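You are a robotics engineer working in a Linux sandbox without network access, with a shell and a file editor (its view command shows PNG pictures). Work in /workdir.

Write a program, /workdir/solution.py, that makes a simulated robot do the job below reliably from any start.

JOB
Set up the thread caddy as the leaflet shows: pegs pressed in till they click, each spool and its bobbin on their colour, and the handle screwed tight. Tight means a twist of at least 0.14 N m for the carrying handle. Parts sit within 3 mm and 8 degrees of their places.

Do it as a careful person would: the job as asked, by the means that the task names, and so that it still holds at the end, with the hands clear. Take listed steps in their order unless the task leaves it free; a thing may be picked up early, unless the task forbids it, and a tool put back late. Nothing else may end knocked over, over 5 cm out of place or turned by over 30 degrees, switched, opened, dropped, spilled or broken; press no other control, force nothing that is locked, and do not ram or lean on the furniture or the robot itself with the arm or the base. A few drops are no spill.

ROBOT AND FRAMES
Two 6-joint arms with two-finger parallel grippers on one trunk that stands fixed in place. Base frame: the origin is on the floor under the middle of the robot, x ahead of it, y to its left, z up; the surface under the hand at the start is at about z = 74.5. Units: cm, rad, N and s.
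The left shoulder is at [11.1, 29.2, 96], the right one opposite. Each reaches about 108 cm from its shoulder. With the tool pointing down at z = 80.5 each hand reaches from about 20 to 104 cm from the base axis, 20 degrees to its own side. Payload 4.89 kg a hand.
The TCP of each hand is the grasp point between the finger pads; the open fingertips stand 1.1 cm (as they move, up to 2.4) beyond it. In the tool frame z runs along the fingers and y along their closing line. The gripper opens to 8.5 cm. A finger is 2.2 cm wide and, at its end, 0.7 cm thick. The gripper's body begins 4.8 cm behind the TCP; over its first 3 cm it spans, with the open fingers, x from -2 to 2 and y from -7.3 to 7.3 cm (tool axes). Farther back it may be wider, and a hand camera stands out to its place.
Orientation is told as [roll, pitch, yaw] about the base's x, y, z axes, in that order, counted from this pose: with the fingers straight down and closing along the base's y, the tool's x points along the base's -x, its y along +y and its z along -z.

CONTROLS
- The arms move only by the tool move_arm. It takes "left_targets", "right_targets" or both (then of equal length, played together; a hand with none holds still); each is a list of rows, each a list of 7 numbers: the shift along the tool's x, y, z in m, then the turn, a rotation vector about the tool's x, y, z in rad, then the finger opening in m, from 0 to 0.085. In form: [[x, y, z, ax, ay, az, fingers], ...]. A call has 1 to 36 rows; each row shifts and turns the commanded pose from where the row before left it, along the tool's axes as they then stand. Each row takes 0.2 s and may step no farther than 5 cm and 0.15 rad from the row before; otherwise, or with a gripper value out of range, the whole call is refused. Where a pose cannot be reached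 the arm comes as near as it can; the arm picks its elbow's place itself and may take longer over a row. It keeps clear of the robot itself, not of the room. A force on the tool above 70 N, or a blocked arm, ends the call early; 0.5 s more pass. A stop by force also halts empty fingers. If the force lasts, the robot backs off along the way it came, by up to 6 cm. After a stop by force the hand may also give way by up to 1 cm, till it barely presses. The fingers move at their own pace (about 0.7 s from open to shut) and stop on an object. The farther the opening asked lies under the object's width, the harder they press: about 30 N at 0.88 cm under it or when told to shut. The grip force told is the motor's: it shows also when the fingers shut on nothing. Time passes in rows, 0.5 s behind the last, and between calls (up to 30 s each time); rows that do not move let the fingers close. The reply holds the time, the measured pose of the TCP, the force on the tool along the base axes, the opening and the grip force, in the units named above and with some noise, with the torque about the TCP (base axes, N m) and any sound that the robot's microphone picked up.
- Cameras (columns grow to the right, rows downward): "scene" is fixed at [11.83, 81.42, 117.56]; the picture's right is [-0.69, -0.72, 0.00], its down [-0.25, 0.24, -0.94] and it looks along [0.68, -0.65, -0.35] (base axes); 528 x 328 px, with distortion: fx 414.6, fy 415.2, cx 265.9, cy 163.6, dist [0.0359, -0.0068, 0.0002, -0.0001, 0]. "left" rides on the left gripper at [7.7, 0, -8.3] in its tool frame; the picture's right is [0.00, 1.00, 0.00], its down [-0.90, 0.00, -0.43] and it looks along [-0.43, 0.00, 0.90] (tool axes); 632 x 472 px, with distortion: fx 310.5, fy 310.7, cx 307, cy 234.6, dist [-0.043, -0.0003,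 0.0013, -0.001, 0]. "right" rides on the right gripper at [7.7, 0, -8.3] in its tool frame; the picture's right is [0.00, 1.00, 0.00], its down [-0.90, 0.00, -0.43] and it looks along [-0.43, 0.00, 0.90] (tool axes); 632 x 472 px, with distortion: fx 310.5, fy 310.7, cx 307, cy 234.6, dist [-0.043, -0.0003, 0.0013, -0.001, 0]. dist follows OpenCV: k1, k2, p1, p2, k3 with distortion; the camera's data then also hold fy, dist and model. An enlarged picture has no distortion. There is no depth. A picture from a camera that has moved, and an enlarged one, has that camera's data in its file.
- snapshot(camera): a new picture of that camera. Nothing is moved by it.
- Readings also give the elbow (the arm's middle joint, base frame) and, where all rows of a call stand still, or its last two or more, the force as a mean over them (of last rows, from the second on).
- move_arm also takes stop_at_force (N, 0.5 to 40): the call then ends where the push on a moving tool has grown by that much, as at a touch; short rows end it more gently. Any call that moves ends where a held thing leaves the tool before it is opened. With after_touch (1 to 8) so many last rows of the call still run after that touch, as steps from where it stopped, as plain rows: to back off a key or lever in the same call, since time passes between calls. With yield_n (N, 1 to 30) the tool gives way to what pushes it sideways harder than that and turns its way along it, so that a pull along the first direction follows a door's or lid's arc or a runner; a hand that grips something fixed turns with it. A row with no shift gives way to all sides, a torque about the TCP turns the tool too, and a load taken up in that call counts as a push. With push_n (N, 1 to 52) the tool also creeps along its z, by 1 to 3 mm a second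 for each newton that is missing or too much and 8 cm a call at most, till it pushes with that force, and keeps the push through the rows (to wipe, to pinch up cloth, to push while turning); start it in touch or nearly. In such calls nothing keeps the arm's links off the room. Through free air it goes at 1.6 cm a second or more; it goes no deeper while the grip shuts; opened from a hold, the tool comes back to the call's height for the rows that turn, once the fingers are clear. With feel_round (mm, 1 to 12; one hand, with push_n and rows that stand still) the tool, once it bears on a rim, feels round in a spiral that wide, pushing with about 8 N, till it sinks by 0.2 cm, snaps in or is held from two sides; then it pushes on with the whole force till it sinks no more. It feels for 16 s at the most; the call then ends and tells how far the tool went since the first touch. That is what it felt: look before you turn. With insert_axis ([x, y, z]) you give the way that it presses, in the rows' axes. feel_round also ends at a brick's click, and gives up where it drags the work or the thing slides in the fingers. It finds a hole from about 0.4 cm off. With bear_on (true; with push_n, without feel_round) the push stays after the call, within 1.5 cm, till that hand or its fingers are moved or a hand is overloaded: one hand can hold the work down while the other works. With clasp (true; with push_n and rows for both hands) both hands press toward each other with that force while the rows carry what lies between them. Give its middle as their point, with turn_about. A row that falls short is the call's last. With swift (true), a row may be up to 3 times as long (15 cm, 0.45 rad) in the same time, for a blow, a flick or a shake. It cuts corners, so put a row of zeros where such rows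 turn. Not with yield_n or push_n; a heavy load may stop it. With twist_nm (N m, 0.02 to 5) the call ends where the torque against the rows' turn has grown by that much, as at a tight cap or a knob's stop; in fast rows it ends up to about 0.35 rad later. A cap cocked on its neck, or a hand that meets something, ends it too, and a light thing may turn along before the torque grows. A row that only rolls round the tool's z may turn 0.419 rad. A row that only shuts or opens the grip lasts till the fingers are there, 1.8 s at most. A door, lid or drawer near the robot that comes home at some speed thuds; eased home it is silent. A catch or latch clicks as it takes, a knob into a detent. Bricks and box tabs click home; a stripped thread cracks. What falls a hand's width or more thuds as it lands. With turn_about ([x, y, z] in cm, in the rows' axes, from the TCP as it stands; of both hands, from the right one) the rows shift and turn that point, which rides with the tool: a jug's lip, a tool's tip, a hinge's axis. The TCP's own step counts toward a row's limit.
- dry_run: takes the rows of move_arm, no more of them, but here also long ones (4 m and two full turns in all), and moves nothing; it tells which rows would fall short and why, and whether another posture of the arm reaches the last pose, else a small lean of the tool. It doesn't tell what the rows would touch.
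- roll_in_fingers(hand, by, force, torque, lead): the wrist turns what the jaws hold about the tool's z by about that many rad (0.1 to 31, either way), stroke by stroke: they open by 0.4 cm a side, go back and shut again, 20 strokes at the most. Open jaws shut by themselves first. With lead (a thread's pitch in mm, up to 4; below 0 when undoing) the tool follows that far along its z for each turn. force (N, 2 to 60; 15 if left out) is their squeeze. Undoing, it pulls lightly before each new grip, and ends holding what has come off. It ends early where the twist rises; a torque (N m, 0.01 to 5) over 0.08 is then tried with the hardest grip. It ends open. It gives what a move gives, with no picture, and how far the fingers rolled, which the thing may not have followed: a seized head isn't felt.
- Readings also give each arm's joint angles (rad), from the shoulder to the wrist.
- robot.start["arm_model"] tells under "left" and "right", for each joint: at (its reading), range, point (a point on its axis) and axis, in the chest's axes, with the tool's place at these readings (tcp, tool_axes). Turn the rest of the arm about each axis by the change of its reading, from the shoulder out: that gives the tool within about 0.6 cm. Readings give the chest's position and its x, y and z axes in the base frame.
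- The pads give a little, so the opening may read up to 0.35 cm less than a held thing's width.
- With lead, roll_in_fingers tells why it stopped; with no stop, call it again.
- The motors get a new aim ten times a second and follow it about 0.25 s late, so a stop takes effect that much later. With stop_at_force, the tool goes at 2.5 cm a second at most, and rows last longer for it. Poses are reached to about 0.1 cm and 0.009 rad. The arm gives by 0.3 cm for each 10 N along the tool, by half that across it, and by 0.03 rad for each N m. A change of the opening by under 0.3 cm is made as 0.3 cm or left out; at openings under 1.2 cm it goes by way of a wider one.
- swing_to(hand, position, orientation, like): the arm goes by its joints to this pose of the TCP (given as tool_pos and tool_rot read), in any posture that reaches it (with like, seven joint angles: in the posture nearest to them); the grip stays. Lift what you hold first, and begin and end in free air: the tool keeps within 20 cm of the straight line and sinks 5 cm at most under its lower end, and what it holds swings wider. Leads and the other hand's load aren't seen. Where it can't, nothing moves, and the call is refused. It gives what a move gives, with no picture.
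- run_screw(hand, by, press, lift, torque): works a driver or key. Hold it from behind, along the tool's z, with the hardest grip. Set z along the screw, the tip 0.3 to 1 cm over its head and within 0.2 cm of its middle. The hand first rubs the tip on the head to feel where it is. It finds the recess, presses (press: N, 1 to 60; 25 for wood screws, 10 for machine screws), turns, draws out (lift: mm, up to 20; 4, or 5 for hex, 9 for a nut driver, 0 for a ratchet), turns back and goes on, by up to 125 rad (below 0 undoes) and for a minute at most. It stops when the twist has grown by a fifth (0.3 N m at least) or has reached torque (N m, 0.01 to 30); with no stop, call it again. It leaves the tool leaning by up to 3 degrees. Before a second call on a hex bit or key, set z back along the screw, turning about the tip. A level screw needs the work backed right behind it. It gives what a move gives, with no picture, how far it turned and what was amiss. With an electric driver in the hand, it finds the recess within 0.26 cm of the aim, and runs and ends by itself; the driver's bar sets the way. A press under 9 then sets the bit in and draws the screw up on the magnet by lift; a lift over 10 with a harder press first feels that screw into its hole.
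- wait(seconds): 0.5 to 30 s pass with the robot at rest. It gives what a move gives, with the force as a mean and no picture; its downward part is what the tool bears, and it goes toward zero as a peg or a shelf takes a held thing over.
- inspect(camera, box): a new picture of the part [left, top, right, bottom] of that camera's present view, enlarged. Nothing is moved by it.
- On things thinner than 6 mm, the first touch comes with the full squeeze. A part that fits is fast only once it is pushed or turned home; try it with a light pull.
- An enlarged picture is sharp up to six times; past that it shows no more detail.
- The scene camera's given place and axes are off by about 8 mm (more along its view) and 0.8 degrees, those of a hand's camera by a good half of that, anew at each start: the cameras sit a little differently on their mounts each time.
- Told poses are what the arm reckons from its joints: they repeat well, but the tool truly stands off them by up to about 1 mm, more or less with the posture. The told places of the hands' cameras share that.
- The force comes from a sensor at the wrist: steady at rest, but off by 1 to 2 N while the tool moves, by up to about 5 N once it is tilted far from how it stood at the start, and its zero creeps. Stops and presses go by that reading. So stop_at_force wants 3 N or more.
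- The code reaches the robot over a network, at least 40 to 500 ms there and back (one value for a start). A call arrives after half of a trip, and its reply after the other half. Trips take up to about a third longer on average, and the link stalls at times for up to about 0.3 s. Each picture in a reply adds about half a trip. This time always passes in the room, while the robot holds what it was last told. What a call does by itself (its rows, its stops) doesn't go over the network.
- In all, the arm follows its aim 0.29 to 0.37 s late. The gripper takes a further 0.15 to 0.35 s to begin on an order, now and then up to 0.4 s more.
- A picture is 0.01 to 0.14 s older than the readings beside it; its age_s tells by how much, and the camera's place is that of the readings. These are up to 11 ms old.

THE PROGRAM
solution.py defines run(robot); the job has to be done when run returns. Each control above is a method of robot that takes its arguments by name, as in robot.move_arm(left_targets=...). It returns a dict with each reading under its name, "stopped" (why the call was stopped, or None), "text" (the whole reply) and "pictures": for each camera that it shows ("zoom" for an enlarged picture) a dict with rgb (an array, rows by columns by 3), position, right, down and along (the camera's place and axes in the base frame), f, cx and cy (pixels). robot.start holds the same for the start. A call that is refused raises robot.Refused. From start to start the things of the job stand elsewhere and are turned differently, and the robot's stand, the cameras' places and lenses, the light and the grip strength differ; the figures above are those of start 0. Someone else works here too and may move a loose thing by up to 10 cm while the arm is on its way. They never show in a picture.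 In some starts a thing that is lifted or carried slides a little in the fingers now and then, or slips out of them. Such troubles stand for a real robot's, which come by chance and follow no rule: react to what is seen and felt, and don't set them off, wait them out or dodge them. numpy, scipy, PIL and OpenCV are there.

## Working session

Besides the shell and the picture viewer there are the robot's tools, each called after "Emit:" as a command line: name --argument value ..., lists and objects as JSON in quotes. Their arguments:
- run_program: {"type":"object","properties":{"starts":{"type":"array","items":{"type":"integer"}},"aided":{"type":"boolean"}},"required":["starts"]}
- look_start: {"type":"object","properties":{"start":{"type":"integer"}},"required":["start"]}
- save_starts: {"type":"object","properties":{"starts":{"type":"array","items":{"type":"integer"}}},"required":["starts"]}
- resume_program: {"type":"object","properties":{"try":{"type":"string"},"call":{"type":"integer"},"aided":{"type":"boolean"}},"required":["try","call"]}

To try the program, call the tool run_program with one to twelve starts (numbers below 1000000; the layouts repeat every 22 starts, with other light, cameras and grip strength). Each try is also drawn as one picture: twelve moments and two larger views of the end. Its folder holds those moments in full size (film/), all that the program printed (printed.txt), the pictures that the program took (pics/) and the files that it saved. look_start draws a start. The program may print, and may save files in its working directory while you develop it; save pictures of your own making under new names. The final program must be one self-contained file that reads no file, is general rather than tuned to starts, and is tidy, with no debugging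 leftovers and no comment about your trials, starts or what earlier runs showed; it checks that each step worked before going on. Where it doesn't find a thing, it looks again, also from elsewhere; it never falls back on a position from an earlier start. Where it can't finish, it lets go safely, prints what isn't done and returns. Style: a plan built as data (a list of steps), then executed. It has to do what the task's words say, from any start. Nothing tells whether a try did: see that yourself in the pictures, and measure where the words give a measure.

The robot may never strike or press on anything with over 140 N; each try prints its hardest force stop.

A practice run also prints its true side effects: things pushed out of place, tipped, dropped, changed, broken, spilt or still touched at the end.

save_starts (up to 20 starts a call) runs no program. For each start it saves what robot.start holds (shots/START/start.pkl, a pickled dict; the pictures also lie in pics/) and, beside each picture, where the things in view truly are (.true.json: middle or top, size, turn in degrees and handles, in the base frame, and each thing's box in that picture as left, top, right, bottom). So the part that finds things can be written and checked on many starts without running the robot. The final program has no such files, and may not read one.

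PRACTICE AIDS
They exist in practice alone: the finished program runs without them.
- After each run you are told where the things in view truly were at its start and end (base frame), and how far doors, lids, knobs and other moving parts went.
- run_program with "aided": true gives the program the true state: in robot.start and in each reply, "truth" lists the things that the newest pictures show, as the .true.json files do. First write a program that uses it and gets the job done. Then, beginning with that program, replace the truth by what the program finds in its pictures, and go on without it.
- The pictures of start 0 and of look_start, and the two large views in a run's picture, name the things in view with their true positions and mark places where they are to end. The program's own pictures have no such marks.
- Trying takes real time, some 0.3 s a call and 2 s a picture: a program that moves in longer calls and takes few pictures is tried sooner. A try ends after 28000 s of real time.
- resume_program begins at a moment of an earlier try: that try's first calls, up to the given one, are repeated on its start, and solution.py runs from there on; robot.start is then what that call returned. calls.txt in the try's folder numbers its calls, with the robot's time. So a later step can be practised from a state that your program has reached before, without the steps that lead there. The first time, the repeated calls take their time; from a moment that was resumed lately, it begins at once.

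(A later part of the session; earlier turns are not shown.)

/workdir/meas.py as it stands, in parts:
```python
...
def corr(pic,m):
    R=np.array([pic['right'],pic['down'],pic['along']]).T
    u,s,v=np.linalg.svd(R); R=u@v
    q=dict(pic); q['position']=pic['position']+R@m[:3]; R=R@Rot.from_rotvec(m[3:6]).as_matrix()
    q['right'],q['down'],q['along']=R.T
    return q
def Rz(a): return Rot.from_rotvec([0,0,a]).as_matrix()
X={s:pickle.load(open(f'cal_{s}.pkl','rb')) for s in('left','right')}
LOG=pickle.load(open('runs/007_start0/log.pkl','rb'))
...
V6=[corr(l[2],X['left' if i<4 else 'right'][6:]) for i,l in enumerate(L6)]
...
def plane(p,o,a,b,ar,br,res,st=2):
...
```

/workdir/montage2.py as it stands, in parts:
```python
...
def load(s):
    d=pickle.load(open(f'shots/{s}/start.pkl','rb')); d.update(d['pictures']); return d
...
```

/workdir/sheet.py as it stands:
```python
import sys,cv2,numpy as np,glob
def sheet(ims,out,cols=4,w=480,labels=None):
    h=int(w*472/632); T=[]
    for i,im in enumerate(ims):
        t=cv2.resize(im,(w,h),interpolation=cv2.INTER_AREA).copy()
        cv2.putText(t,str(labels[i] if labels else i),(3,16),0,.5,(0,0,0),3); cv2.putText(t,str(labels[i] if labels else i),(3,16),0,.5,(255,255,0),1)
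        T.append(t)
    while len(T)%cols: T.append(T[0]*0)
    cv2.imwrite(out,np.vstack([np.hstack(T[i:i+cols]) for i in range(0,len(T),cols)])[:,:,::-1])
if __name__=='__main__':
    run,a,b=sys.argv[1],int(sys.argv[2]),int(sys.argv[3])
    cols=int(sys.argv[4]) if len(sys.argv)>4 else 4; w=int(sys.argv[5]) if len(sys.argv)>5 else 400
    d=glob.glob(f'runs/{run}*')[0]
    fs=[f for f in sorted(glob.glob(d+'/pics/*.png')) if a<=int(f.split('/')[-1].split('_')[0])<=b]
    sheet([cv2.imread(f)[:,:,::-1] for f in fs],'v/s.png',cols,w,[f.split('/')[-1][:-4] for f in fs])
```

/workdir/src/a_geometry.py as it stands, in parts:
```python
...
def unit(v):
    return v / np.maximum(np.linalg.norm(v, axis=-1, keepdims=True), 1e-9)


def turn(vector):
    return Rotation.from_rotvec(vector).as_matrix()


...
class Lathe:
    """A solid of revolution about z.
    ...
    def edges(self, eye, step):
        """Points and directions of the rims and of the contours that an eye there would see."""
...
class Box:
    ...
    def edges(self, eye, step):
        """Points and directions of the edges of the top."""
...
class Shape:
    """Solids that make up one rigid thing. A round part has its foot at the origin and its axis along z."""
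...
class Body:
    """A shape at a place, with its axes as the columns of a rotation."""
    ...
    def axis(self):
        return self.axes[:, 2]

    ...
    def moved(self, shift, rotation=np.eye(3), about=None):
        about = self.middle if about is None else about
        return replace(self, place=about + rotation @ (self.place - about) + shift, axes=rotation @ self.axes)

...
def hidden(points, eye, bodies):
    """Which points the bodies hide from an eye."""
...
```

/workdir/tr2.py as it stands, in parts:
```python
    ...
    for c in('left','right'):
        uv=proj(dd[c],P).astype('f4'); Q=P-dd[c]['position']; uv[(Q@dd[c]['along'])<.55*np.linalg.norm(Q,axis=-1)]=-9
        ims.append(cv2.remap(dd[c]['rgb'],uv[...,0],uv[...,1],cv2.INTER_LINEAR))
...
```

Emit:
run_program --starts '[0]'

```text
start 0: the program ran to its end; ended at 137 s after 106 calls; force stops 0; side effects: none; picture: runs/008_start0/film.png
truly, at the start (base frame, cm): red spool middle [65.6, 53.8, 77.4], turned -105.0 degrees; red bobbin middle [59.4, -19.9, 75.1], turned -117.0 degrees; yellow spool middle [60.0, 54.2, 77.4], turned 124.0 degrees; yellow bobbin middle [62.2, -12.4, 75.8], turned 118.0 degrees; green spool middle [71.4, 51.2, 77.4], turned 126.0 degrees; green bobbin middle [81.9, -25.2, 75.8], turned -22.0 degrees; blue spool middle [75.4, 31.3, 77.4], turned -14.0 degrees; blue bobbin middle [66.3, -24.1, 75.8], turned -115.0 degrees; purple spool middle [68.2, 31.7, 77.4], turned 20.0 degrees; purple bobbin middle [75.6, -11.8, 75.8], turned 33.0 degrees; pincushion middle [87.6, 50.7, 77.2], turned 143.0 degrees; thimble middle [89.6, -7.6, 76.4], turned -127.0 degrees; tape measure middle [87.4, -15.2, 76.3], turned 137.0 degrees; spool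 peg middle [62.6, 20.5, 79.4], turned -85.0 degrees; spool peg middle [63.0, 16.0, 79.4], turned -85.0 degrees; spool peg middle [63.3, 11.5, 79.4], turned -85.0 degrees
truly, at the end (base frame, cm): red spool middle [65.6, 53.8, 77.4], turned -105.0 degrees; red bobbin middle [59.4, -19.9, 75.1], turned -117.0 degrees; yellow spool middle [60.0, 54.2, 77.4], turned 124.0 degrees; yellow bobbin middle [62.2, -12.4, 75.8], turned 118.0 degrees; green spool middle [71.4, 51.2, 77.4], turned 126.0 degrees; green bobbin middle [81.9, -25.2, 75.8], turned -22.0 degrees; blue spool middle [75.4, 31.3, 77.4], turned -14.0 degrees; blue bobbin middle [66.3, -24.1, 75.8], turned -115.0 degrees; purple spool middle [68.2, 31.7, 77.4], turned 20.0 degrees; purple bobbin middle [75.6, -11.8, 75.8], turned 33.0 degrees; pincushion middle [87.6, 50.7, 77.2], turned 143.0 degrees; thimble middle [89.6, -7.6, 76.4], turned -127.0 degrees; tape measure middle [87.4, -15.2, 76.3], turned 137.0 degrees; spool peg middle [62.6, 20.5, 79.4], turned -85.0 degrees; spool peg middle [63.0, 16.0, 79.4], turned -85.0 degrees; spool peg middle [63.3, 11.5, 79.4], turned -85.0 degrees
```

```bash
cd /workdir; python3 -c "
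import pickle; from sheet import sheet
L=pickle.load(open('runs/008_start0/log.pkl','rb'))
sheet([l[2]['rgb'] for l in L],'v/s.png',7,270)
"
```

```text
(no output)
```

View /workdir/v/s.png

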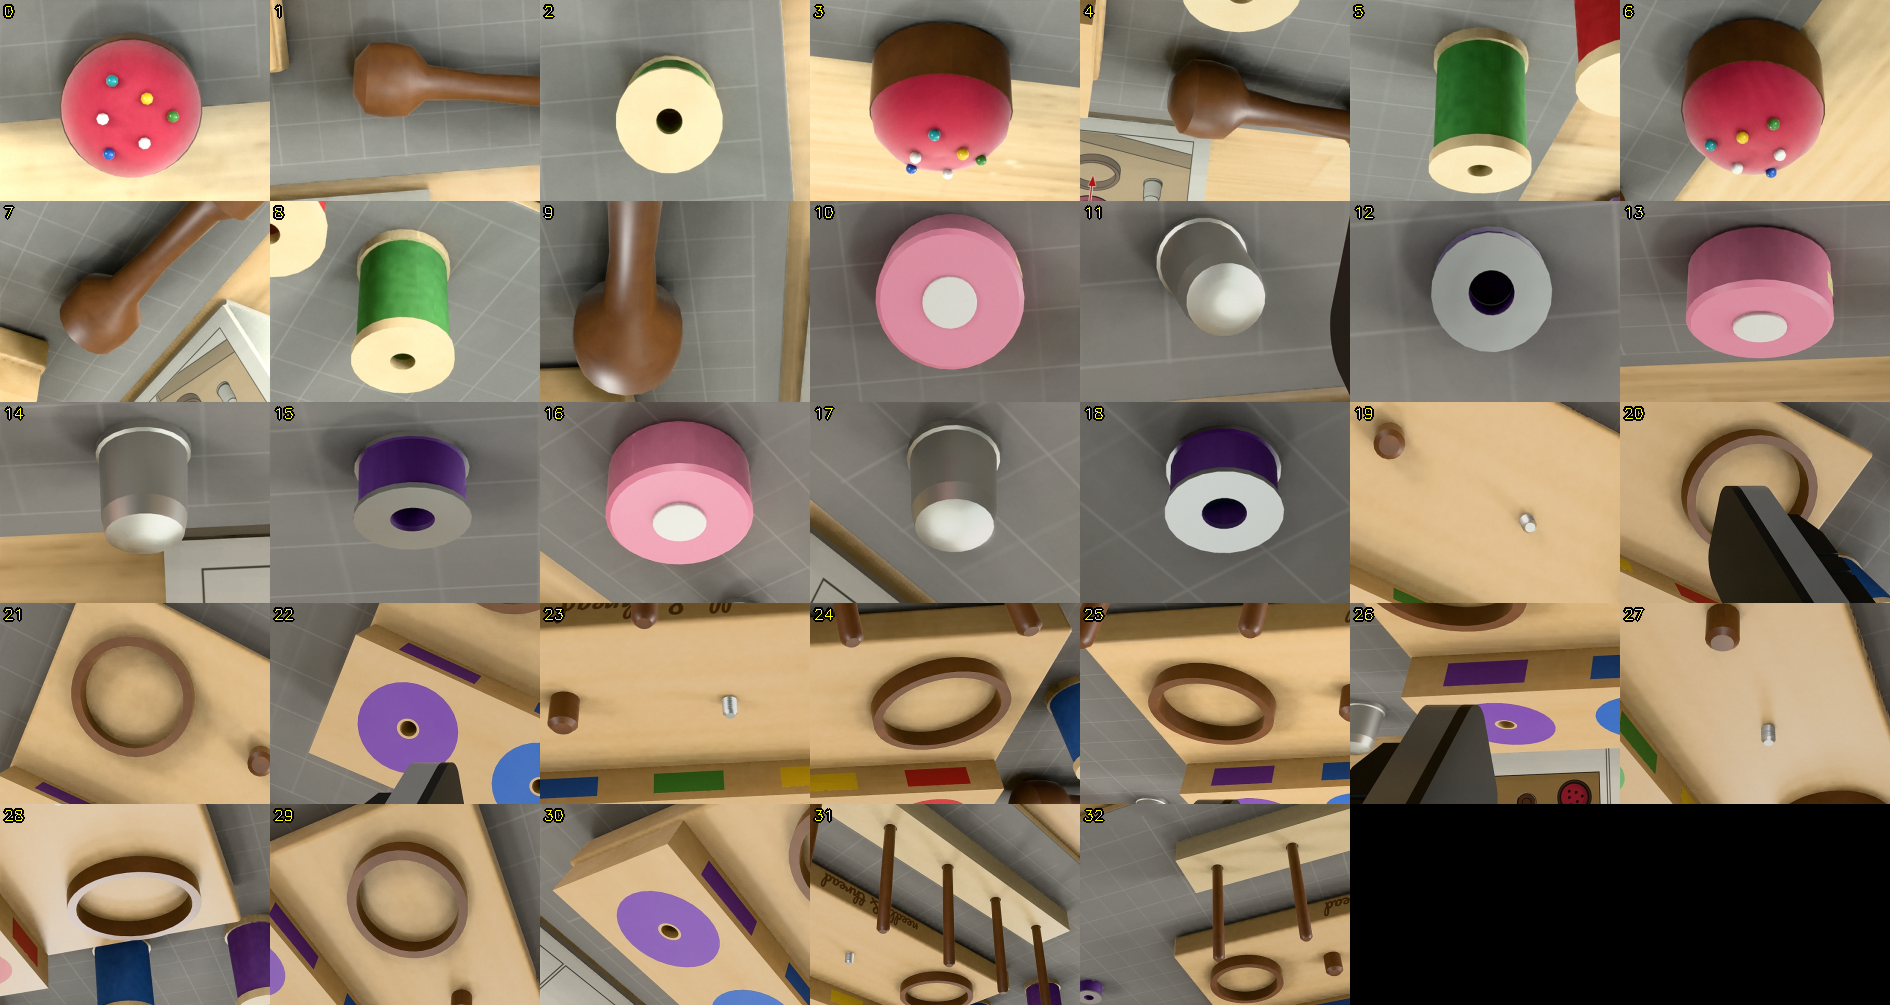

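```bash
cd /workdir; cat > src/c_vision.py <<'E'


# ---------------------------------------------------------------- pictures

def sample(image, pixels):
    """The image's values at these pixels, which may have any leading shape."""
    flat = pixels.reshape(-1, 2).astype(np.float32)
    width = 512
    padded = np.zeros((-(-len(flat) // width) * width or width, 2), np.float32)
    padded[:len(flat)] = flat
    values = cv2.remap(image, padded.reshape(-1, width, 2), None, cv2.INTER_LINEAR, borderMode=cv2.BORDER_REPLICATE)
    return values.reshape((-1,) + image.shape[2:])[:len(flat)].reshape(pixels.shape[:-1] + image.shape[2:])


class View:
    """A picture with its camera. The mount is how far the camera sits off its told place and axes."""

    def __init__(self, picture, mount=np.zeros(6), blockers=(), white=np.ones(3)):
        u, _, v = np.linalg.svd(np.array([picture["right"], picture["down"], picture["along"]], float).T)
        self.told_eye, self.told_axes = np.array(picture["position"], float), u @ v
        self.focal = np.array([picture["f"], picture.get("fy", picture["f"])], float)
        self.centre = np.array([picture["cx"], picture["cy"]], float)
        self.dist = np.array(picture.get("dist", np.zeros(5)), float)
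        self.rgb = picture["rgb"]
        self.size = np.array(self.rgb.shape[1::-1])
        self.blockers, self.white = list(blockers), white
        self._smoothed = {}
        self.remount(mount)

    def remount(self, mount):
        self.eye = self.told_eye + self.told_axes @ mount[:3]
        self.axes = self.told_axes @ turn(mount[3:])

    def project(self, points):
        q = (points - self.eye) @ self.axes
        u, v = np.moveaxis(np.clip(q[..., :2] / np.maximum(q[..., 2:], 1e-3), -1.8, 1.8), -1, 0)
        k1, k2, p1, p2, k3 = self.dist
        r2 = u * u + v * v
        radial = 1 + r2 * (k1 + r2 * (k2 + r2 * k3))
        return self.centre + self.focal * np.stack([u * radial + 2 * p1 * u * v + p2 * (r2 + 2 * u * u),
                                                    v * radial + 2 * p2 * u * v + p1 * (r2 + 2 * v * v)], -1)

    def rays(self, pixels):
        flat = (np.reshape(pixels, (-1, 1, 2)) - self.centre) / self.focal
        ideal = cv2.undistortPoints(flat, np.eye(3), self.dist).reshape(-1, 2)
        return unit(np.c_[ideal, np.ones(len(ideal))] @ self.axes.T)

    def on_level(self, pixels, height):
        rays = self.rays(pixels)
        return self.eye + rays * ((height - self.eye[2]) / np.minimum(rays[:, 2], -0.05))[:, None]

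    def frames(self, points, margin=3):
        pixels = self.project(points)
        return ((pixels > margin) & (pixels < self.size - 1 - margin)).all(-1)

    def shows(self, points, bodies=()):
        seen = self.frames(points)
        seen[seen] = ~hidden(points[seen], self.eye, list(bodies) + self.blockers)
        return seen

    def pixel_size(self, point):
        return float((point - self.eye) @ self.axes[:, 2] / self.focal[0])

    def smoothed(self, sigma):
        """The picture, white balanced and blurred by about so many pixels."""
        sigma = 2 ** (round(2 * np.log2(max(sigma, 0.5))) / 2)
        if sigma not in self._smoothed:
            self._smoothed[sigma] = cv2.GaussianBlur((self.rgb / self.white).astype(np.float32), (0, 0), sigma)
        return self._smoothed[sigma]


@dataclass
class Edges:
    """Model edge points, the directions across them, and how far off the picture's edges lie."""

    points: np.ndarray
    across: np.ndarray
    offsets: np.ndarray
    weights: np.ndarray


def match_edges(view, points, directions, reach):
    """Looks across each model edge point, up to the reach, for the likeliest edge in the picture."""
    across = unit(np.cross(directions, points - view.eye))
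    pixel = view.pixel_size(points.mean(0))
    reach = max(reach, 2.5 * pixel)
    step = max(0.7 * pixel, reach / 12)
    offsets = step * np.arange(-int(reach / step) - 2, int(reach / step) + 3)
    image = view.smoothed(max(0.8, 0.7 * step / pixel))
    line = points[:, None] + offsets[:, None] * across[:, None]
    profile = sum(sample(image, view.project(line + k * step * directions[:, None])) for k in (-1.5, 0, 1.5)) / 3
    slope = np.linalg.norm(profile[:, 2:] - profile[:, :-2], axis=2)
    before, here, after = slope[:, :-2], slope[:, 1:-1], slope[:, 2:]
    strength = here ** 2 / (here ** 2 + 8.0 ** 2) * ((here >= before) & (here > after))
    best = (strength * here ** 0.25 * np.exp(-(offsets[2:-2] / reach) ** 2)).argmax(1)
    at = np.arange(len(points)), best
    fine = 0.5 * (before - after)[at] / np.minimum((before - 2 * here + after)[at], -1e-6)
    return Edges(points, across, offsets[2:-2][best] + step * np.clip(fine, -1, 1), strength[at])


def seen_edges(body, view, others, step):
    points, directions = body.edges(view.eye, step)
    seen = view.shows(points, [body] + list(others))
    seen &= np.linalg.norm(np.cross(directions, unit(points - view.eye)), axis=1) > 0.2
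    return points[seen], directions[seen]


def robust_solve(rows, offsets, weights, scale, so_far, spreads):
    """The small change that best explains the offsets, with the total change held near zero by its spreads."""
    change = np.zeros(rows.shape[1])
    weights = weights * min(1.0, 40 / max(weights.sum(), 1e-6)) / max(0.015, scale / 2) ** 2
    for width in (3 * scale, 2 * scale, scale, scale):
        w = weights / (1 + ((offsets - rows @ change) / width) ** 2) ** 2
        change = np.linalg.solve(rows.T @ (rows * w[:, None]) + np.diag(spreads ** -2.0),
                                 rows.T @ (w * offsets) - so_far / spreads ** 2)
    return change


def fit(body, views, others, spreads, reaches=(0.25, 0.15, 0.08, 0.05, 0.04), frame=np.eye(3), step=0.2):
    """Moves a body until its edges lie on those of the pictures.

    The spreads say how far it may shift along and turn about the frame's axes. Gives the body and the
    share of its visible edges that the pictures bear out.
    """
    spreads, so_far, support = np.array(spreads, float), np.zeros(6), 0.0
    for reach in reaches:
        outlines = [(view, *seen_edges(body, view, others, step)) for view in views]
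        found = [match_edges(*outline, reach) for outline in outlines if len(outline[1]) >= 8]
        if not found:
            return body, 0.0
        rows = np.concatenate([np.c_[e.across @ frame, np.cross(e.points - body.middle, e.across) @ frame]
                               for e in found])
        offsets, weights = np.concatenate([e.offsets for e in found]), np.concatenate([e.weights for e in found])
        scale = max(reach / 2, 0.6 * min(view.pixel_size(body.middle) for view in views))
        change = robust_solve(rows, offsets, weights, scale, so_far, spreads)
        so_far += change
        body = body.moved(frame @ change[:3], turn(frame @ change[3:]))
        support = float(np.mean(weights * (np.abs(offsets - rows @ change) < 1.5 * scale)))
    return body, support
E
cat > dev.py <<'E'
import glob,pickle,numpy as np,cv2,sys,json
def source(): return ''.join(open(f).read() for f in sorted(glob.glob('/workdir/src/*.py')))
exec(compile(source(),'built','exec'),globals())
from sheet import sheet
def draw(view,bodies,others=(),im=None,col=(0,255,255),step=.1,scale=1):
    im=view.rgb.copy() if im is None else im
    for b in bodies:
        P,_=seen_edges(b,view,[o for o in list(bodies)+list(others) if o is not b],step)
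        for u in (view.project(P)+.5)*scale-.5: cv2.circle(im,(int(round(u[0]*8)),int(round(u[1]*8))),8,col,-1,cv2.LINE_AA,3)
    return im
E
cat > shapefit.py <<'E'
from dev import *
M={s:pickle.load(open(f'cal_{s}.pkl','rb'))[6:] for s in('left','right')}
L=pickle.load(open('runs/008_start0/log.pkl','rb'))
V=[View(l[2],M[l[1]]) for l in L]
def shapefit(make,p0,place,views,axes=np.eye(3),sig=None,reaches=(.25,.2,.12,.08,.05,.04,.03),fixed=False,psig=None):
    p=np.array(p0,float); b=Body(make(p),np.array(place,float),axes); OFF=[np.zeros(3) for v in views]; E0=[v.eye.copy() for v in views]
    for reach in reaches:
        b=replace(b,shape=make(p))
        if not fixed: b,s=fit(b,views,[],sig or [1,1,.001,.001,.001,.001],[reach])
        rows=[];off=[];w=[]
        for k,v in enumerate(views):
            P,D=b.edges(v.eye,.1); ok=v.shows(P,[b])
            if ok.sum()<5: continue
            e=match_edges(v,P[ok],D[ok],reach); J=[]
            for i in range(len(p)):
                for dd in(1e-5,-1e-5):
                    q=p.copy(); q[i]+=dd; Q,_=replace(b,shape=make(q)).edges(v.eye,.1)
                    if len(Q)==len(P): break
                J.append(((Q-P)[ok]*e.across).sum(1)/dd)
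            T=np.zeros((ok.sum(),3*len(views))); T[:,3*k:3*k+3]=-e.across
            rows.append(np.c_[np.array(J).T,T]); off.append(e.offsets); w.append(e.weights)
        rows=np.concatenate(rows); sp=np.r_[np.full(len(p),.3) if psig is None else psig,np.full(3*len(views),.02)]
        d=robust_solve(rows*8,np.concatenate(off)*8,np.concatenate(w),reach*4,np.r_[p-p0,np.concatenate(OFF)]*1,sp*8)
        p+=d[:len(p)]
        for k,v in enumerate(views): OFF[k]+=d[len(p)+3*k:len(p)+3*k+3]; v.eye=E0[k]+OFF[k]
    b=replace(b,shape=make(p)); print(p.round(3),b.place.round(2),b.axis.round(3),np.abs(OFF).max().round(3))
    return [draw(v,[b]) for v in views]
def L_(*c,at=(0,0,0)): return Lathe([(r,h,'x',bool(e)) for r,h,e in c],at)
if __name__=='__main__':
    ims=[]
    ims+=shapefit(lambda p:Shape(L_((p[0],0,1),(p[1],0,1),(p[1],p[2],1),(p[3],p[2],1),(p[3],4.4-p[2],1),(p[1],4.4-p[2],1),(p[1],4.4,1),(p[0],4.4,1))),[.38,1.6,.3,1.45],[71.4,51.2,75.2],[V[2],V[5],V[8]])
    ims+=shapefit(lambda p:Shape(L_((p[0],0,1),(p[1],0,1),(p[1],p[2],1),(p[3],p[2],1),(p[3],1.2-p[2],1),(p[1],1.2-p[2],1),(p[1],1.2,1),(p[0],1.2,1))),[.38,1.05,.1,.95],[75.6,-11.8,75.2],[V[12],V[15],V[18]])
    ims+=shapefit(lambda p:Shape(L_((0,0,0),(p[0],0,1),(p[0],p[1],1),(p[2],p[3],1),(p[4],p[3],0),(p[4],p[5],1),(0,p[5],0))),[2.2,1.8,2.05,2.0,.75,2.1],[87.4,-15.2,75.2],[V[10],V[13],V[16]])
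    ims+=shapefit(lambda p:Shape(L_((0,0,0),(p[0],0,1),(p[0],p[1],1),(p[2],p[1],1),(p[3],p[4],0),(p[5],p[6],1),(0,2.3,0))),[.95,.15,.88,.8,1.7,.68,2.15],[89.6,-7.6,75.2],[V[11],V[14],V[17]])
    ims+=shapefit(lambda p:Shape(L_((0,0,0),(p[0],0,1),(p[0],p[1],1),*[(p[2]*np.cos(a),p[1]+p[3]*np.sin(a),0) for a in np.linspace(.05,1.4,6)],(0,p[1]+p[3],0))),[2.5,1.8,2.45,2.0],[87.6,50.7,75.2],[V[0],V[3],V[6]])
    sheet(ims,'v/s.png',5,390)
E
python3 shapefit.py
```

```text
[0.39  1.601 0.402 1.478] [71.48 51.24 75.2 ] [-0.  0.  1.] 0.059
[0.392 1.037 0.06  1.037] [ 75.65 -11.79  75.2 ] [-0.  0.  1.] 0.103
[2.212 1.814 2.212 1.814 0.802 2.089] [ 87.51 -15.12  75.2 ] [-0.001  0.     1.   ] 0.148
[0.984 0.    0.984 0.832 1.664 0.785 1.915] [89.64 -7.54 75.2 ] [0. 0. 1.] 0.202
[2.502 1.746 2.558 2.428] [87.72 50.75 75.2 ] [ 0. -0.  1.] 0.07
```

View /workdir/v/s.png

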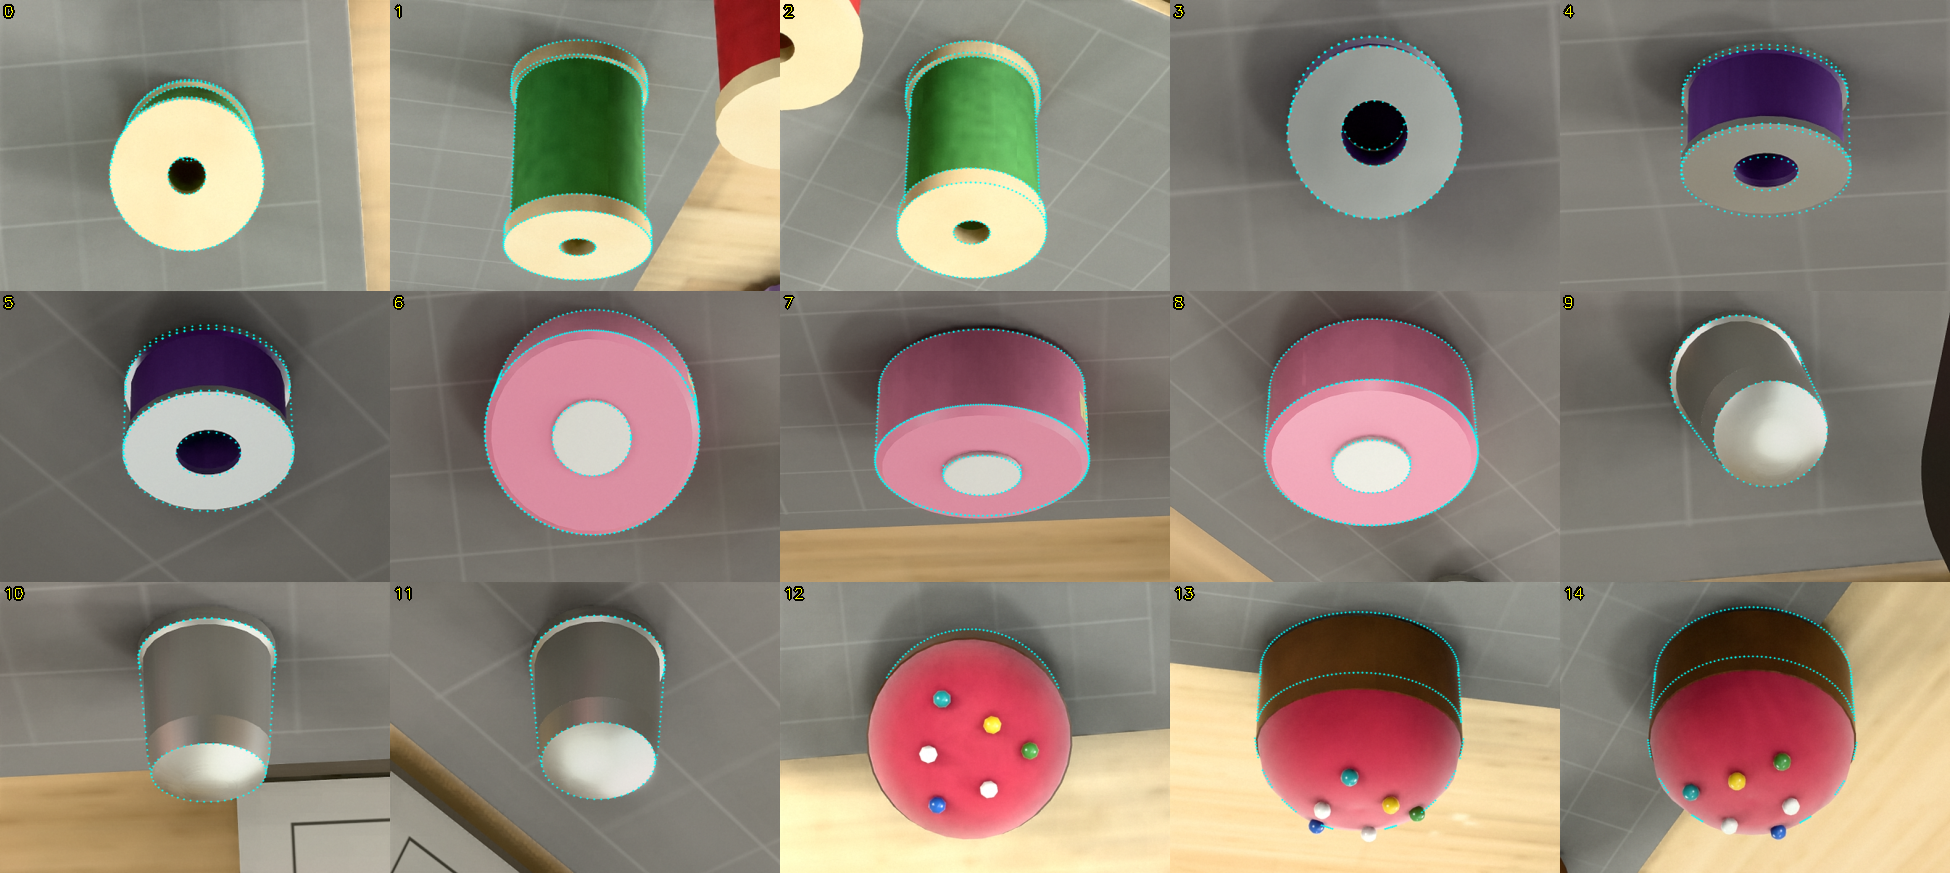

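```bash
cd /workdir; cat > shapefit2.py <<'E'
from shapefit import *
ims=[]; r=(.06,.05,.04,.03,.03,.02)
ims+=shapefit(lambda p:Shape(L_((p[0],0,1),(p[1],0,1),(p[1],p[2],1),(p[3],p[2],1),(p[3],1.2-p[2],1),(p[1],1.2-p[2],1),(p[1],1.2,1),(p[0],1.2,1))),[.39,1.04,.12,.95],[75.65,-11.8,75.2],[V[12],V[15],V[18]],reaches=r)[1:]
ims+=shapefit(lambda p:Shape(L_((0,0,0),(p[0],0,1),(p[0],p[1],1),(p[2],p[3],1),(p[4],p[3],0),(p[4],p[5],1),(0,p[5],0))),[2.2,1.8,2.05,2.0,.8,2.1],[87.5,-15.14,75.2],[V[10],V[13],V[16]],reaches=r)[1:]
ims+=shapefit(lambda p:Shape(L_((0,0,0),(p[0],0,0),(p[0],p[1],1),(p[2],p[1],1),(p[3],p[4],1),(p[5],p[6],1),(0,2.3,0))),[.95,.2,.88,.84,1.55,.76,2.1],[89.64,-7.56,75.2],[V[11],V[14],V[17]],reaches=r)[1:]
ims+=shapefit(lambda p:Shape(L_((0,0,0),(p[0],0,1),(p[0],p[1],1),*[(p[2]*np.cos(a),p[1]+p[3]*np.sin(a),0) for a in np.linspace(.05,1.4,6)],(0,p[1]+p[3],0))),[2.5,2.2,2.45,1.8],[87.65,50.75,75.2],[V[0],V[3],V[6]],reaches=(.15,.1)+r)[1:]
RC=turn([0,0,.0868]); O=np.array([82.6,13.12,75.2])
def ring(p): return Shape(L_((p[0],p[3],1),(p[1],p[3],1),(p[1],p[2],1),(p[0],p[2],1)))
def loc(x,y): return O+RC@[x,y,0]
import shapefit as S
ims+=shapefit(ring,[2.65,3.05,2.6,1.8],loc(-8.3,10.7),[V[24],V[28]],reaches=(.2,.15,.1)+r)
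ims+=shapefit(ring,[2.35,2.75,2.6,1.8],loc(-8.3,-10.7),[V[21],V[25],V[29]],reaches=(.2,.15,.1)+r)[1:]
def post(p): return Shape(L_((0,1.8,0),(p[0],1.8,1),(p[0],p[1],1),(p[2],p[3],1),(0,p[3],0)))
ims+=shapefit(post,[.6,2.9,.4,3.1],loc(-8.3,-4.7),[V[19],V[23],V[27]],reaches=(.3,.2,.15,.1)+r)[1:]
ims+=shapefit(post,[.28,2.4,.2,2.5],loc(-7.7,1.9),[V[19],V[23],V[27]],reaches=(.3,.2,.15,.1)+r)[1:]
ims+=shapefit(lambda p:Shape(*[L_((0,p[4],0),(p[0],p[4],1),(p[0],p[1],0),(p[2],p[3],1),(0,p[3],0),at=(0,k*4.5,0)) for k in range(-2,3)]),[.3,7.9,.16,8.1,2.],loc(-19.35,0),[V[31],V[32]],RC,reaches=(.3,.2,.15,.1)+r)
ims+=shapefit(lambda p:Shape(Box((-p[0],p[0]),(-p[1],p[1]),(0,p[2]))),[1.5,11,2.],loc(-19.35,0),[V[31],V[32]],RC,reaches=(.3,.2,.15,.1)+r)
sheet(ims,'v/s.png',5,390)
E
python3 shapefit2.py; python3 -c "
import numpy as np
print(np.cos(.0868),np.sin(.0868))"
```

```text
[0.396 1.044 0.116 0.964] [ 75.67 -11.8   75.2 ] [-0. -0.  1.] 0.108
[2.211 1.809 2.058 1.958 0.8   2.082] [ 87.53 -15.13  75.2 ] [-0.  0.  1.] 0.072
0.9962352446049297 0.08669104571382054Traceback (most recent call last):
  File "/workdir/shapefit2.py", line 5, in <module>
    ims+=shapefit(lambda p:Shape(L_((0,0,0),(p[0],0,0),(p[0],p[1],1),(p[2],p[1],1),(p[3],p[4],1),(p[5],p[6],1),(0,2.3,0))),[.95,.2,.88,.84,1.55,.76,2.1],[89.64,-7.56,75.2],[V[11],V[14],V[17]],reaches=r)[1:]
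         ~~~~~~~~^^^^^^^^^^^^^^^^^^^^^^^^^^^^^^^^^^^^^^^^^^^^^^^^^^^^^^^^^^^^^^^^^^^^^^^^^^^^^^^^^^^^^^^^^^^^^^^^^^^^^^^^^^^^^^^^^^^^^^^^^^^^^^^^^^^^^^^^^^^^^^^^^^^^^^^^^^^^^^^^^^^^^^^^^^^^^^^^^^^^^^^^^
  File "/workdir/shapefit.py", line 19, in shapefit
    J.append(((Q-P)[ok]*e.across).sum(1)/dd)
               ~^~
ValueError: operands could not be broadcast together with shapes (257,3) (261,3) 
```

View /workdir/v/s.png

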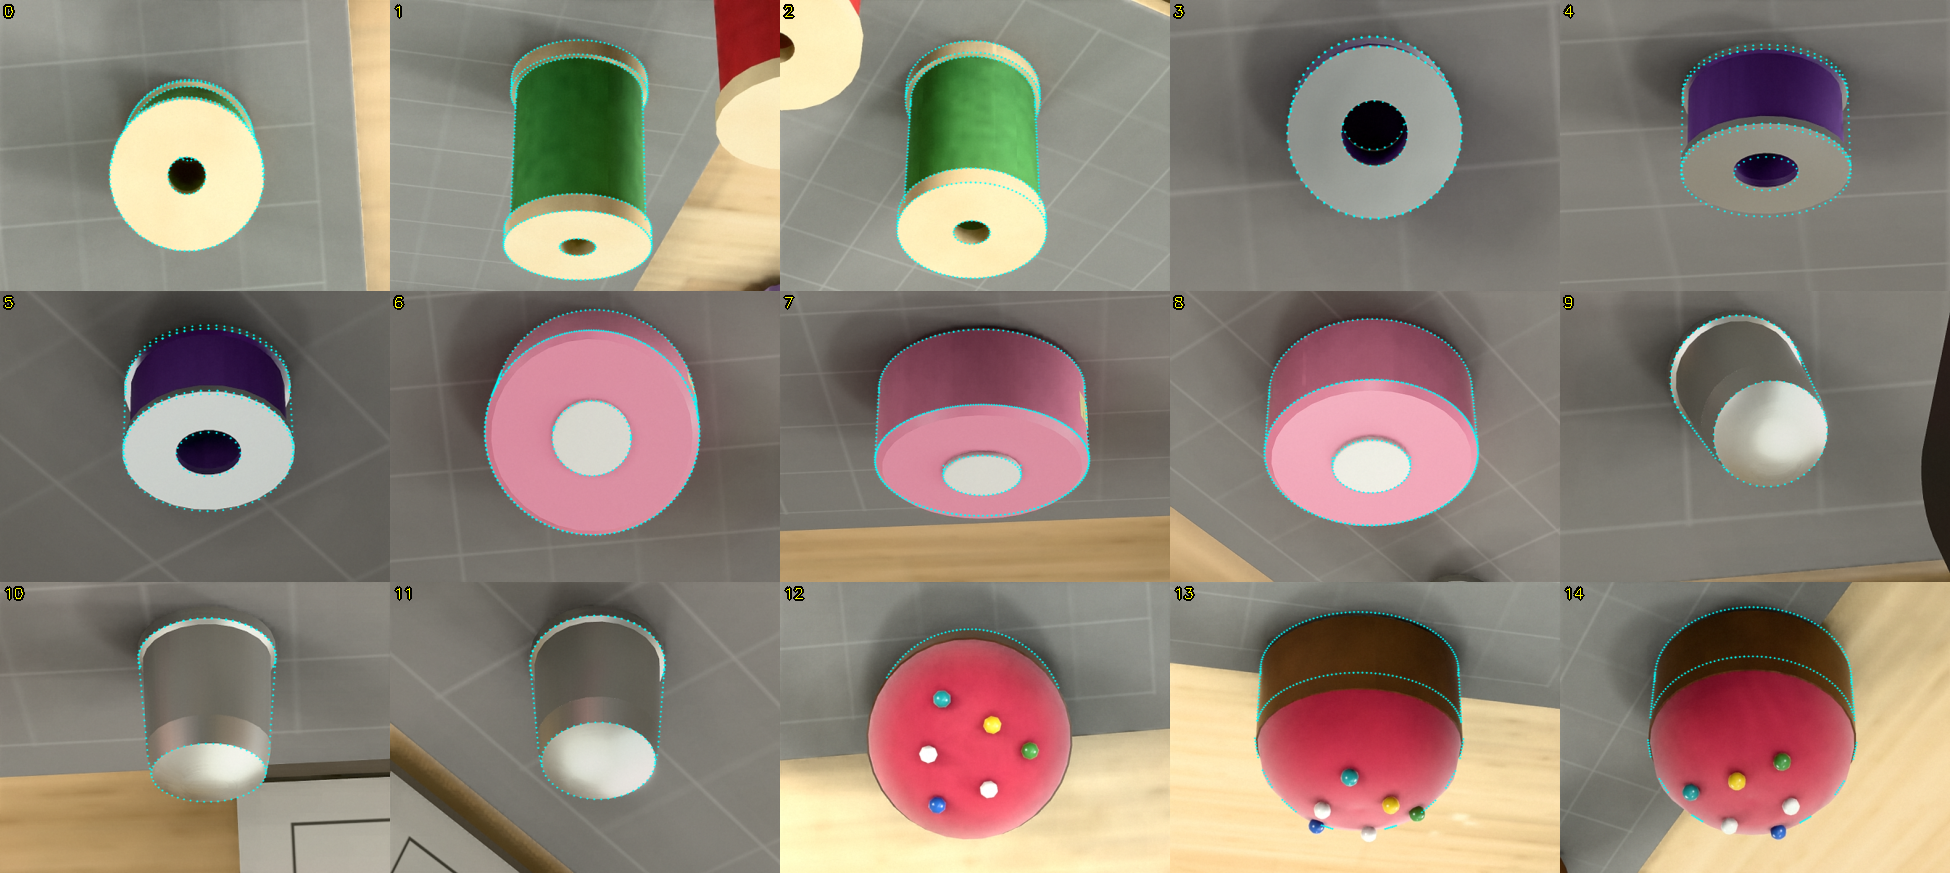

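```bash
cd /workdir; sed -i 's/p=np.array(p0,float); b=/p=np.array(p0,float)+1e-3*np.sqrt(np.arange(2,len(p0)+2)); b=/' shapefit.py; rm v/s.png; python3 shapefit2.py
```

```text
[0.396 1.044 0.116 0.964] [ 75.67 -11.8   75.2 ] [-0. -0.  1.] 0.109
[2.211 1.809 2.058 1.958 0.8   2.082] [ 87.53 -15.13  75.2 ] [-0.  0.  1.] 0.073
[0.981 0.265 0.897 0.868 1.615 0.78  2.153] [89.64 -7.54 75.2 ] [-0.  0.  1.] 0.065
[2.48  2.214 2.43  1.925] [87.7  50.77 75.2 ] [ 0. -0.  1.] 0.136
[2.583 2.993 2.712 1.907] [73.41 23.13 75.2 ] [-0.002  0.001  1.   ] 0.099
[2.278 2.686 2.721 1.917] [75.25  1.61 75.2 ] [-0.001  0.001  1.   ] 0.116
[0.598 3.006 0.599 3.006] [74.7  7.9 75.2] [-0.  0.  1.] 0.171
[0.204 2.354 0.205 2.354] [74.75 14.45 75.2 ] [-0.  0.  1.] 0.198
[0.291 7.999 0.178 8.149 1.604] [63.39 11.58 75.2 ] [-0.003  0.003  1.   ] 0.021
[ 1.477 10.86   2.043] [63.1  11.49 75.2 ] [-0.     0.001  1.   ] 0.089
```

```bash
cd /workdir; cat > shapefit3.py <<'E'
from shapefit import *
RC=turn([0,0,.0868]); O=np.array([82.6,13.12,75.2])
def loc(x,y): return O+RC@[x,y,0]
r=(.05,.04,.03,.03,.02)
def crop(v,b,half):
    c=v.project(b.middle); h=int(half/v.pixel_size(b.middle)); k=4
    im=draw(v,[b],im=cv2.resize(v.rgb,None,fx=k,fy=k,interpolation=cv2.INTER_CUBIC),scale=k,step=.06)
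    return cv2.getRectSubPix(im,(int(h*2*k*4/3),h*2*k),tuple(map(float,(c+.5)*k)))
ims=[]
def post(p): return Shape(L_((0,1.9,0),(p[0],1.9,1),(p[0],p[1],1),(p[2],p[3],1),(0,p[3],0)))
for p,pl in(([.58,3.0,.36,3.25],[74.7,7.85,75.2]),([.27,2.5,.17,2.6],[74.75,14.45,75.2])):
  for v in (V[19],V[23],V[27]):
    b=Body(post(p),np.array(pl)); b,s=fit(b,[v],[],[1,1,.001,.001,.001,.001],(.2,.1,.05,.03)); print(((b.place-O)@RC).round(2),s); ims.append(crop(v,b,1.1))
for P in([73.41,23.13,75.2],[75.25,1.61,75.2],[63.39,11.58,75.2]): print(((P-O)@RC).round(2))
b=Body(Shape(Box((-1.5,1.5),(-11,11),(0,1.6))),np.array([63.39,11.58,75.2]),RC)
ims+=[draw(v,[b]) for v in V[31:33]]
sheet(ims,'v/s.png',4,440)
E
python3 shapefit3.py
```

```text
[-8.37 -4.53  0.  ] 0.5444620251655579
[-7.93 -4.6   0.  ] 0.4230838418006897
[-8.34 -4.35  0.  ] 0.46875855326652527
[-7.72  2.1   0.  ] 0.5390947461128235
[-7.64  2.08 -0.  ] 0.5326725244522095
[-7.66  2.04 -0.  ] 0.26880356669425964
[-8.29 10.77  0.  ]
[ -8.32 -10.83   0.  ]
[-19.27   0.13   0.  ]
```

View /workdir/v/s.png

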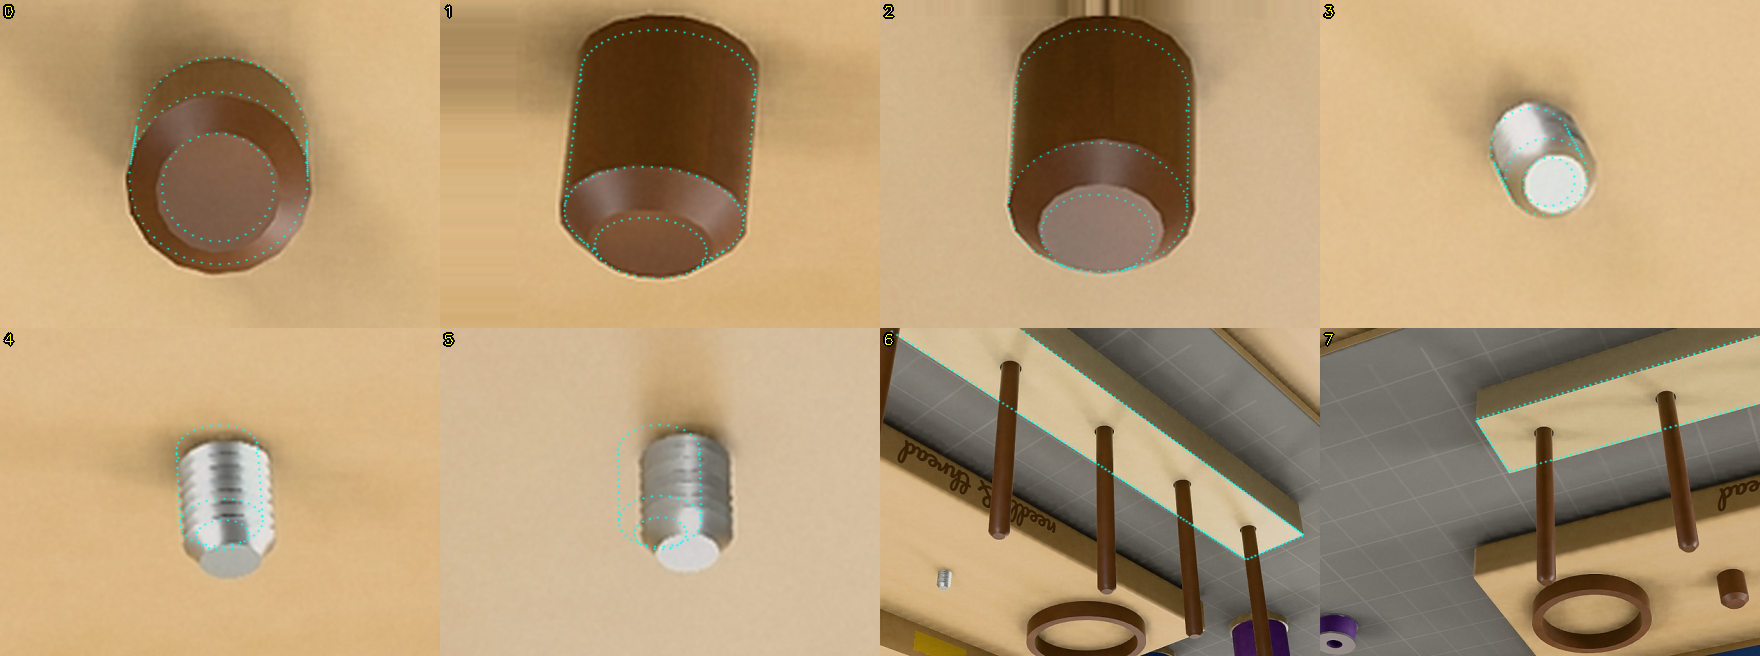

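```bash
cd /workdir; cat > shapefit4.py <<'E'
from shapefit import *
LOG=pickle.load(open('runs/007_start0/log.pkl','rb'))
W=[View(l[3],M[l[0]]) for l in LOG if l[0]!='hand']
RC=turn([0,0,.0868]); O=np.array([82.6,13.12,75.2])
def cad(p):
    zb,zr,xf,xb,yb,xr0,xr1,yr,x1,y1,x2,y2,x3,y3,x4,y4,zring,zp,zs=p
    S=[Box((xf,xb),(-yb,yb),(0,zb)),Box((xr0,xr1),(-yr,yr),(zb,zr))]
    S+=[L_((.31,zr-.01,0),(1.99,zr-.01,0),(1.99,zr,1),(.31,zr,0),at=(0,k*5.8,0)) for k in range(-2,3)]
    S+=[L_((r,zb,1),(r+.4,zb,1),(r+.4,zring,1),(r,zring,1),at=a) for r,a in((2.59,(x1,y1,0)),(2.29,(x2,y2,0)))]
    S+=[L_((0,zb,0),(.595,zb,1),(.595,zp-.21,1),(.39,zp,1),(0,zp,0),at=(x3,y3,0)),L_((0,zb,0),(.295,zb,1),(.295,zs-.12,0),(.19,zs,1),(0,zs,0),at=(x4,y4,0))]
    return Shape(*S)
p0=[1.85,3.85,-12.5,2.9,15,-2.8,2.8,14.8,-8.3,10.8,-8.3,-10.8,-8.3,-4.5,-7.7,2.0,2.65,3.25,2.65]
ps=np.full(len(p0),.3); ps[1]=1e-4
ims=shapefit(cad,p0,O,W,RC,sig=[1,1,1,.001,.001,.01],reaches=(.2,.15,.12,.1,.1),psig=ps)
cv2.imwrite('v/s.png',np.hstack([ims[1][:330],ims[9][:330],ims[13][:330]])[:,:,::-1])
E
python3 shapefit4.py
cat > hfit.py <<'E'
from shapefit import *
sys.path.insert(0,'.')
import meas
L6=pickle.load(open('runs/006_start0/log.pkl','rb'))
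a=meas.plane(meas.V6[0],[0,0,1.3],[0,1,0],[1,0,0],(28,16),(7,0),.015,1)
b=meas.plane(meas.corr(L[1][2],M['left']),[0,0,1.3],[0,1,0],[1,0,0],(28,16),(7,0),.015,1)
cv2.imwrite('v/t.png',np.hstack([a,b])[:,:,::-1])
E
python3 hfit.py
```

```text
[  1.974   3.85  -12.568   2.898  14.955  -2.824   2.814  14.799  -8.38
  10.527  -8.385 -11.006  -8.385  -4.595  -7.785   2.028   2.786   3.418
   2.808] [82.58 13.09 75.21] [0.    0.001 1.   ] 0.065
```

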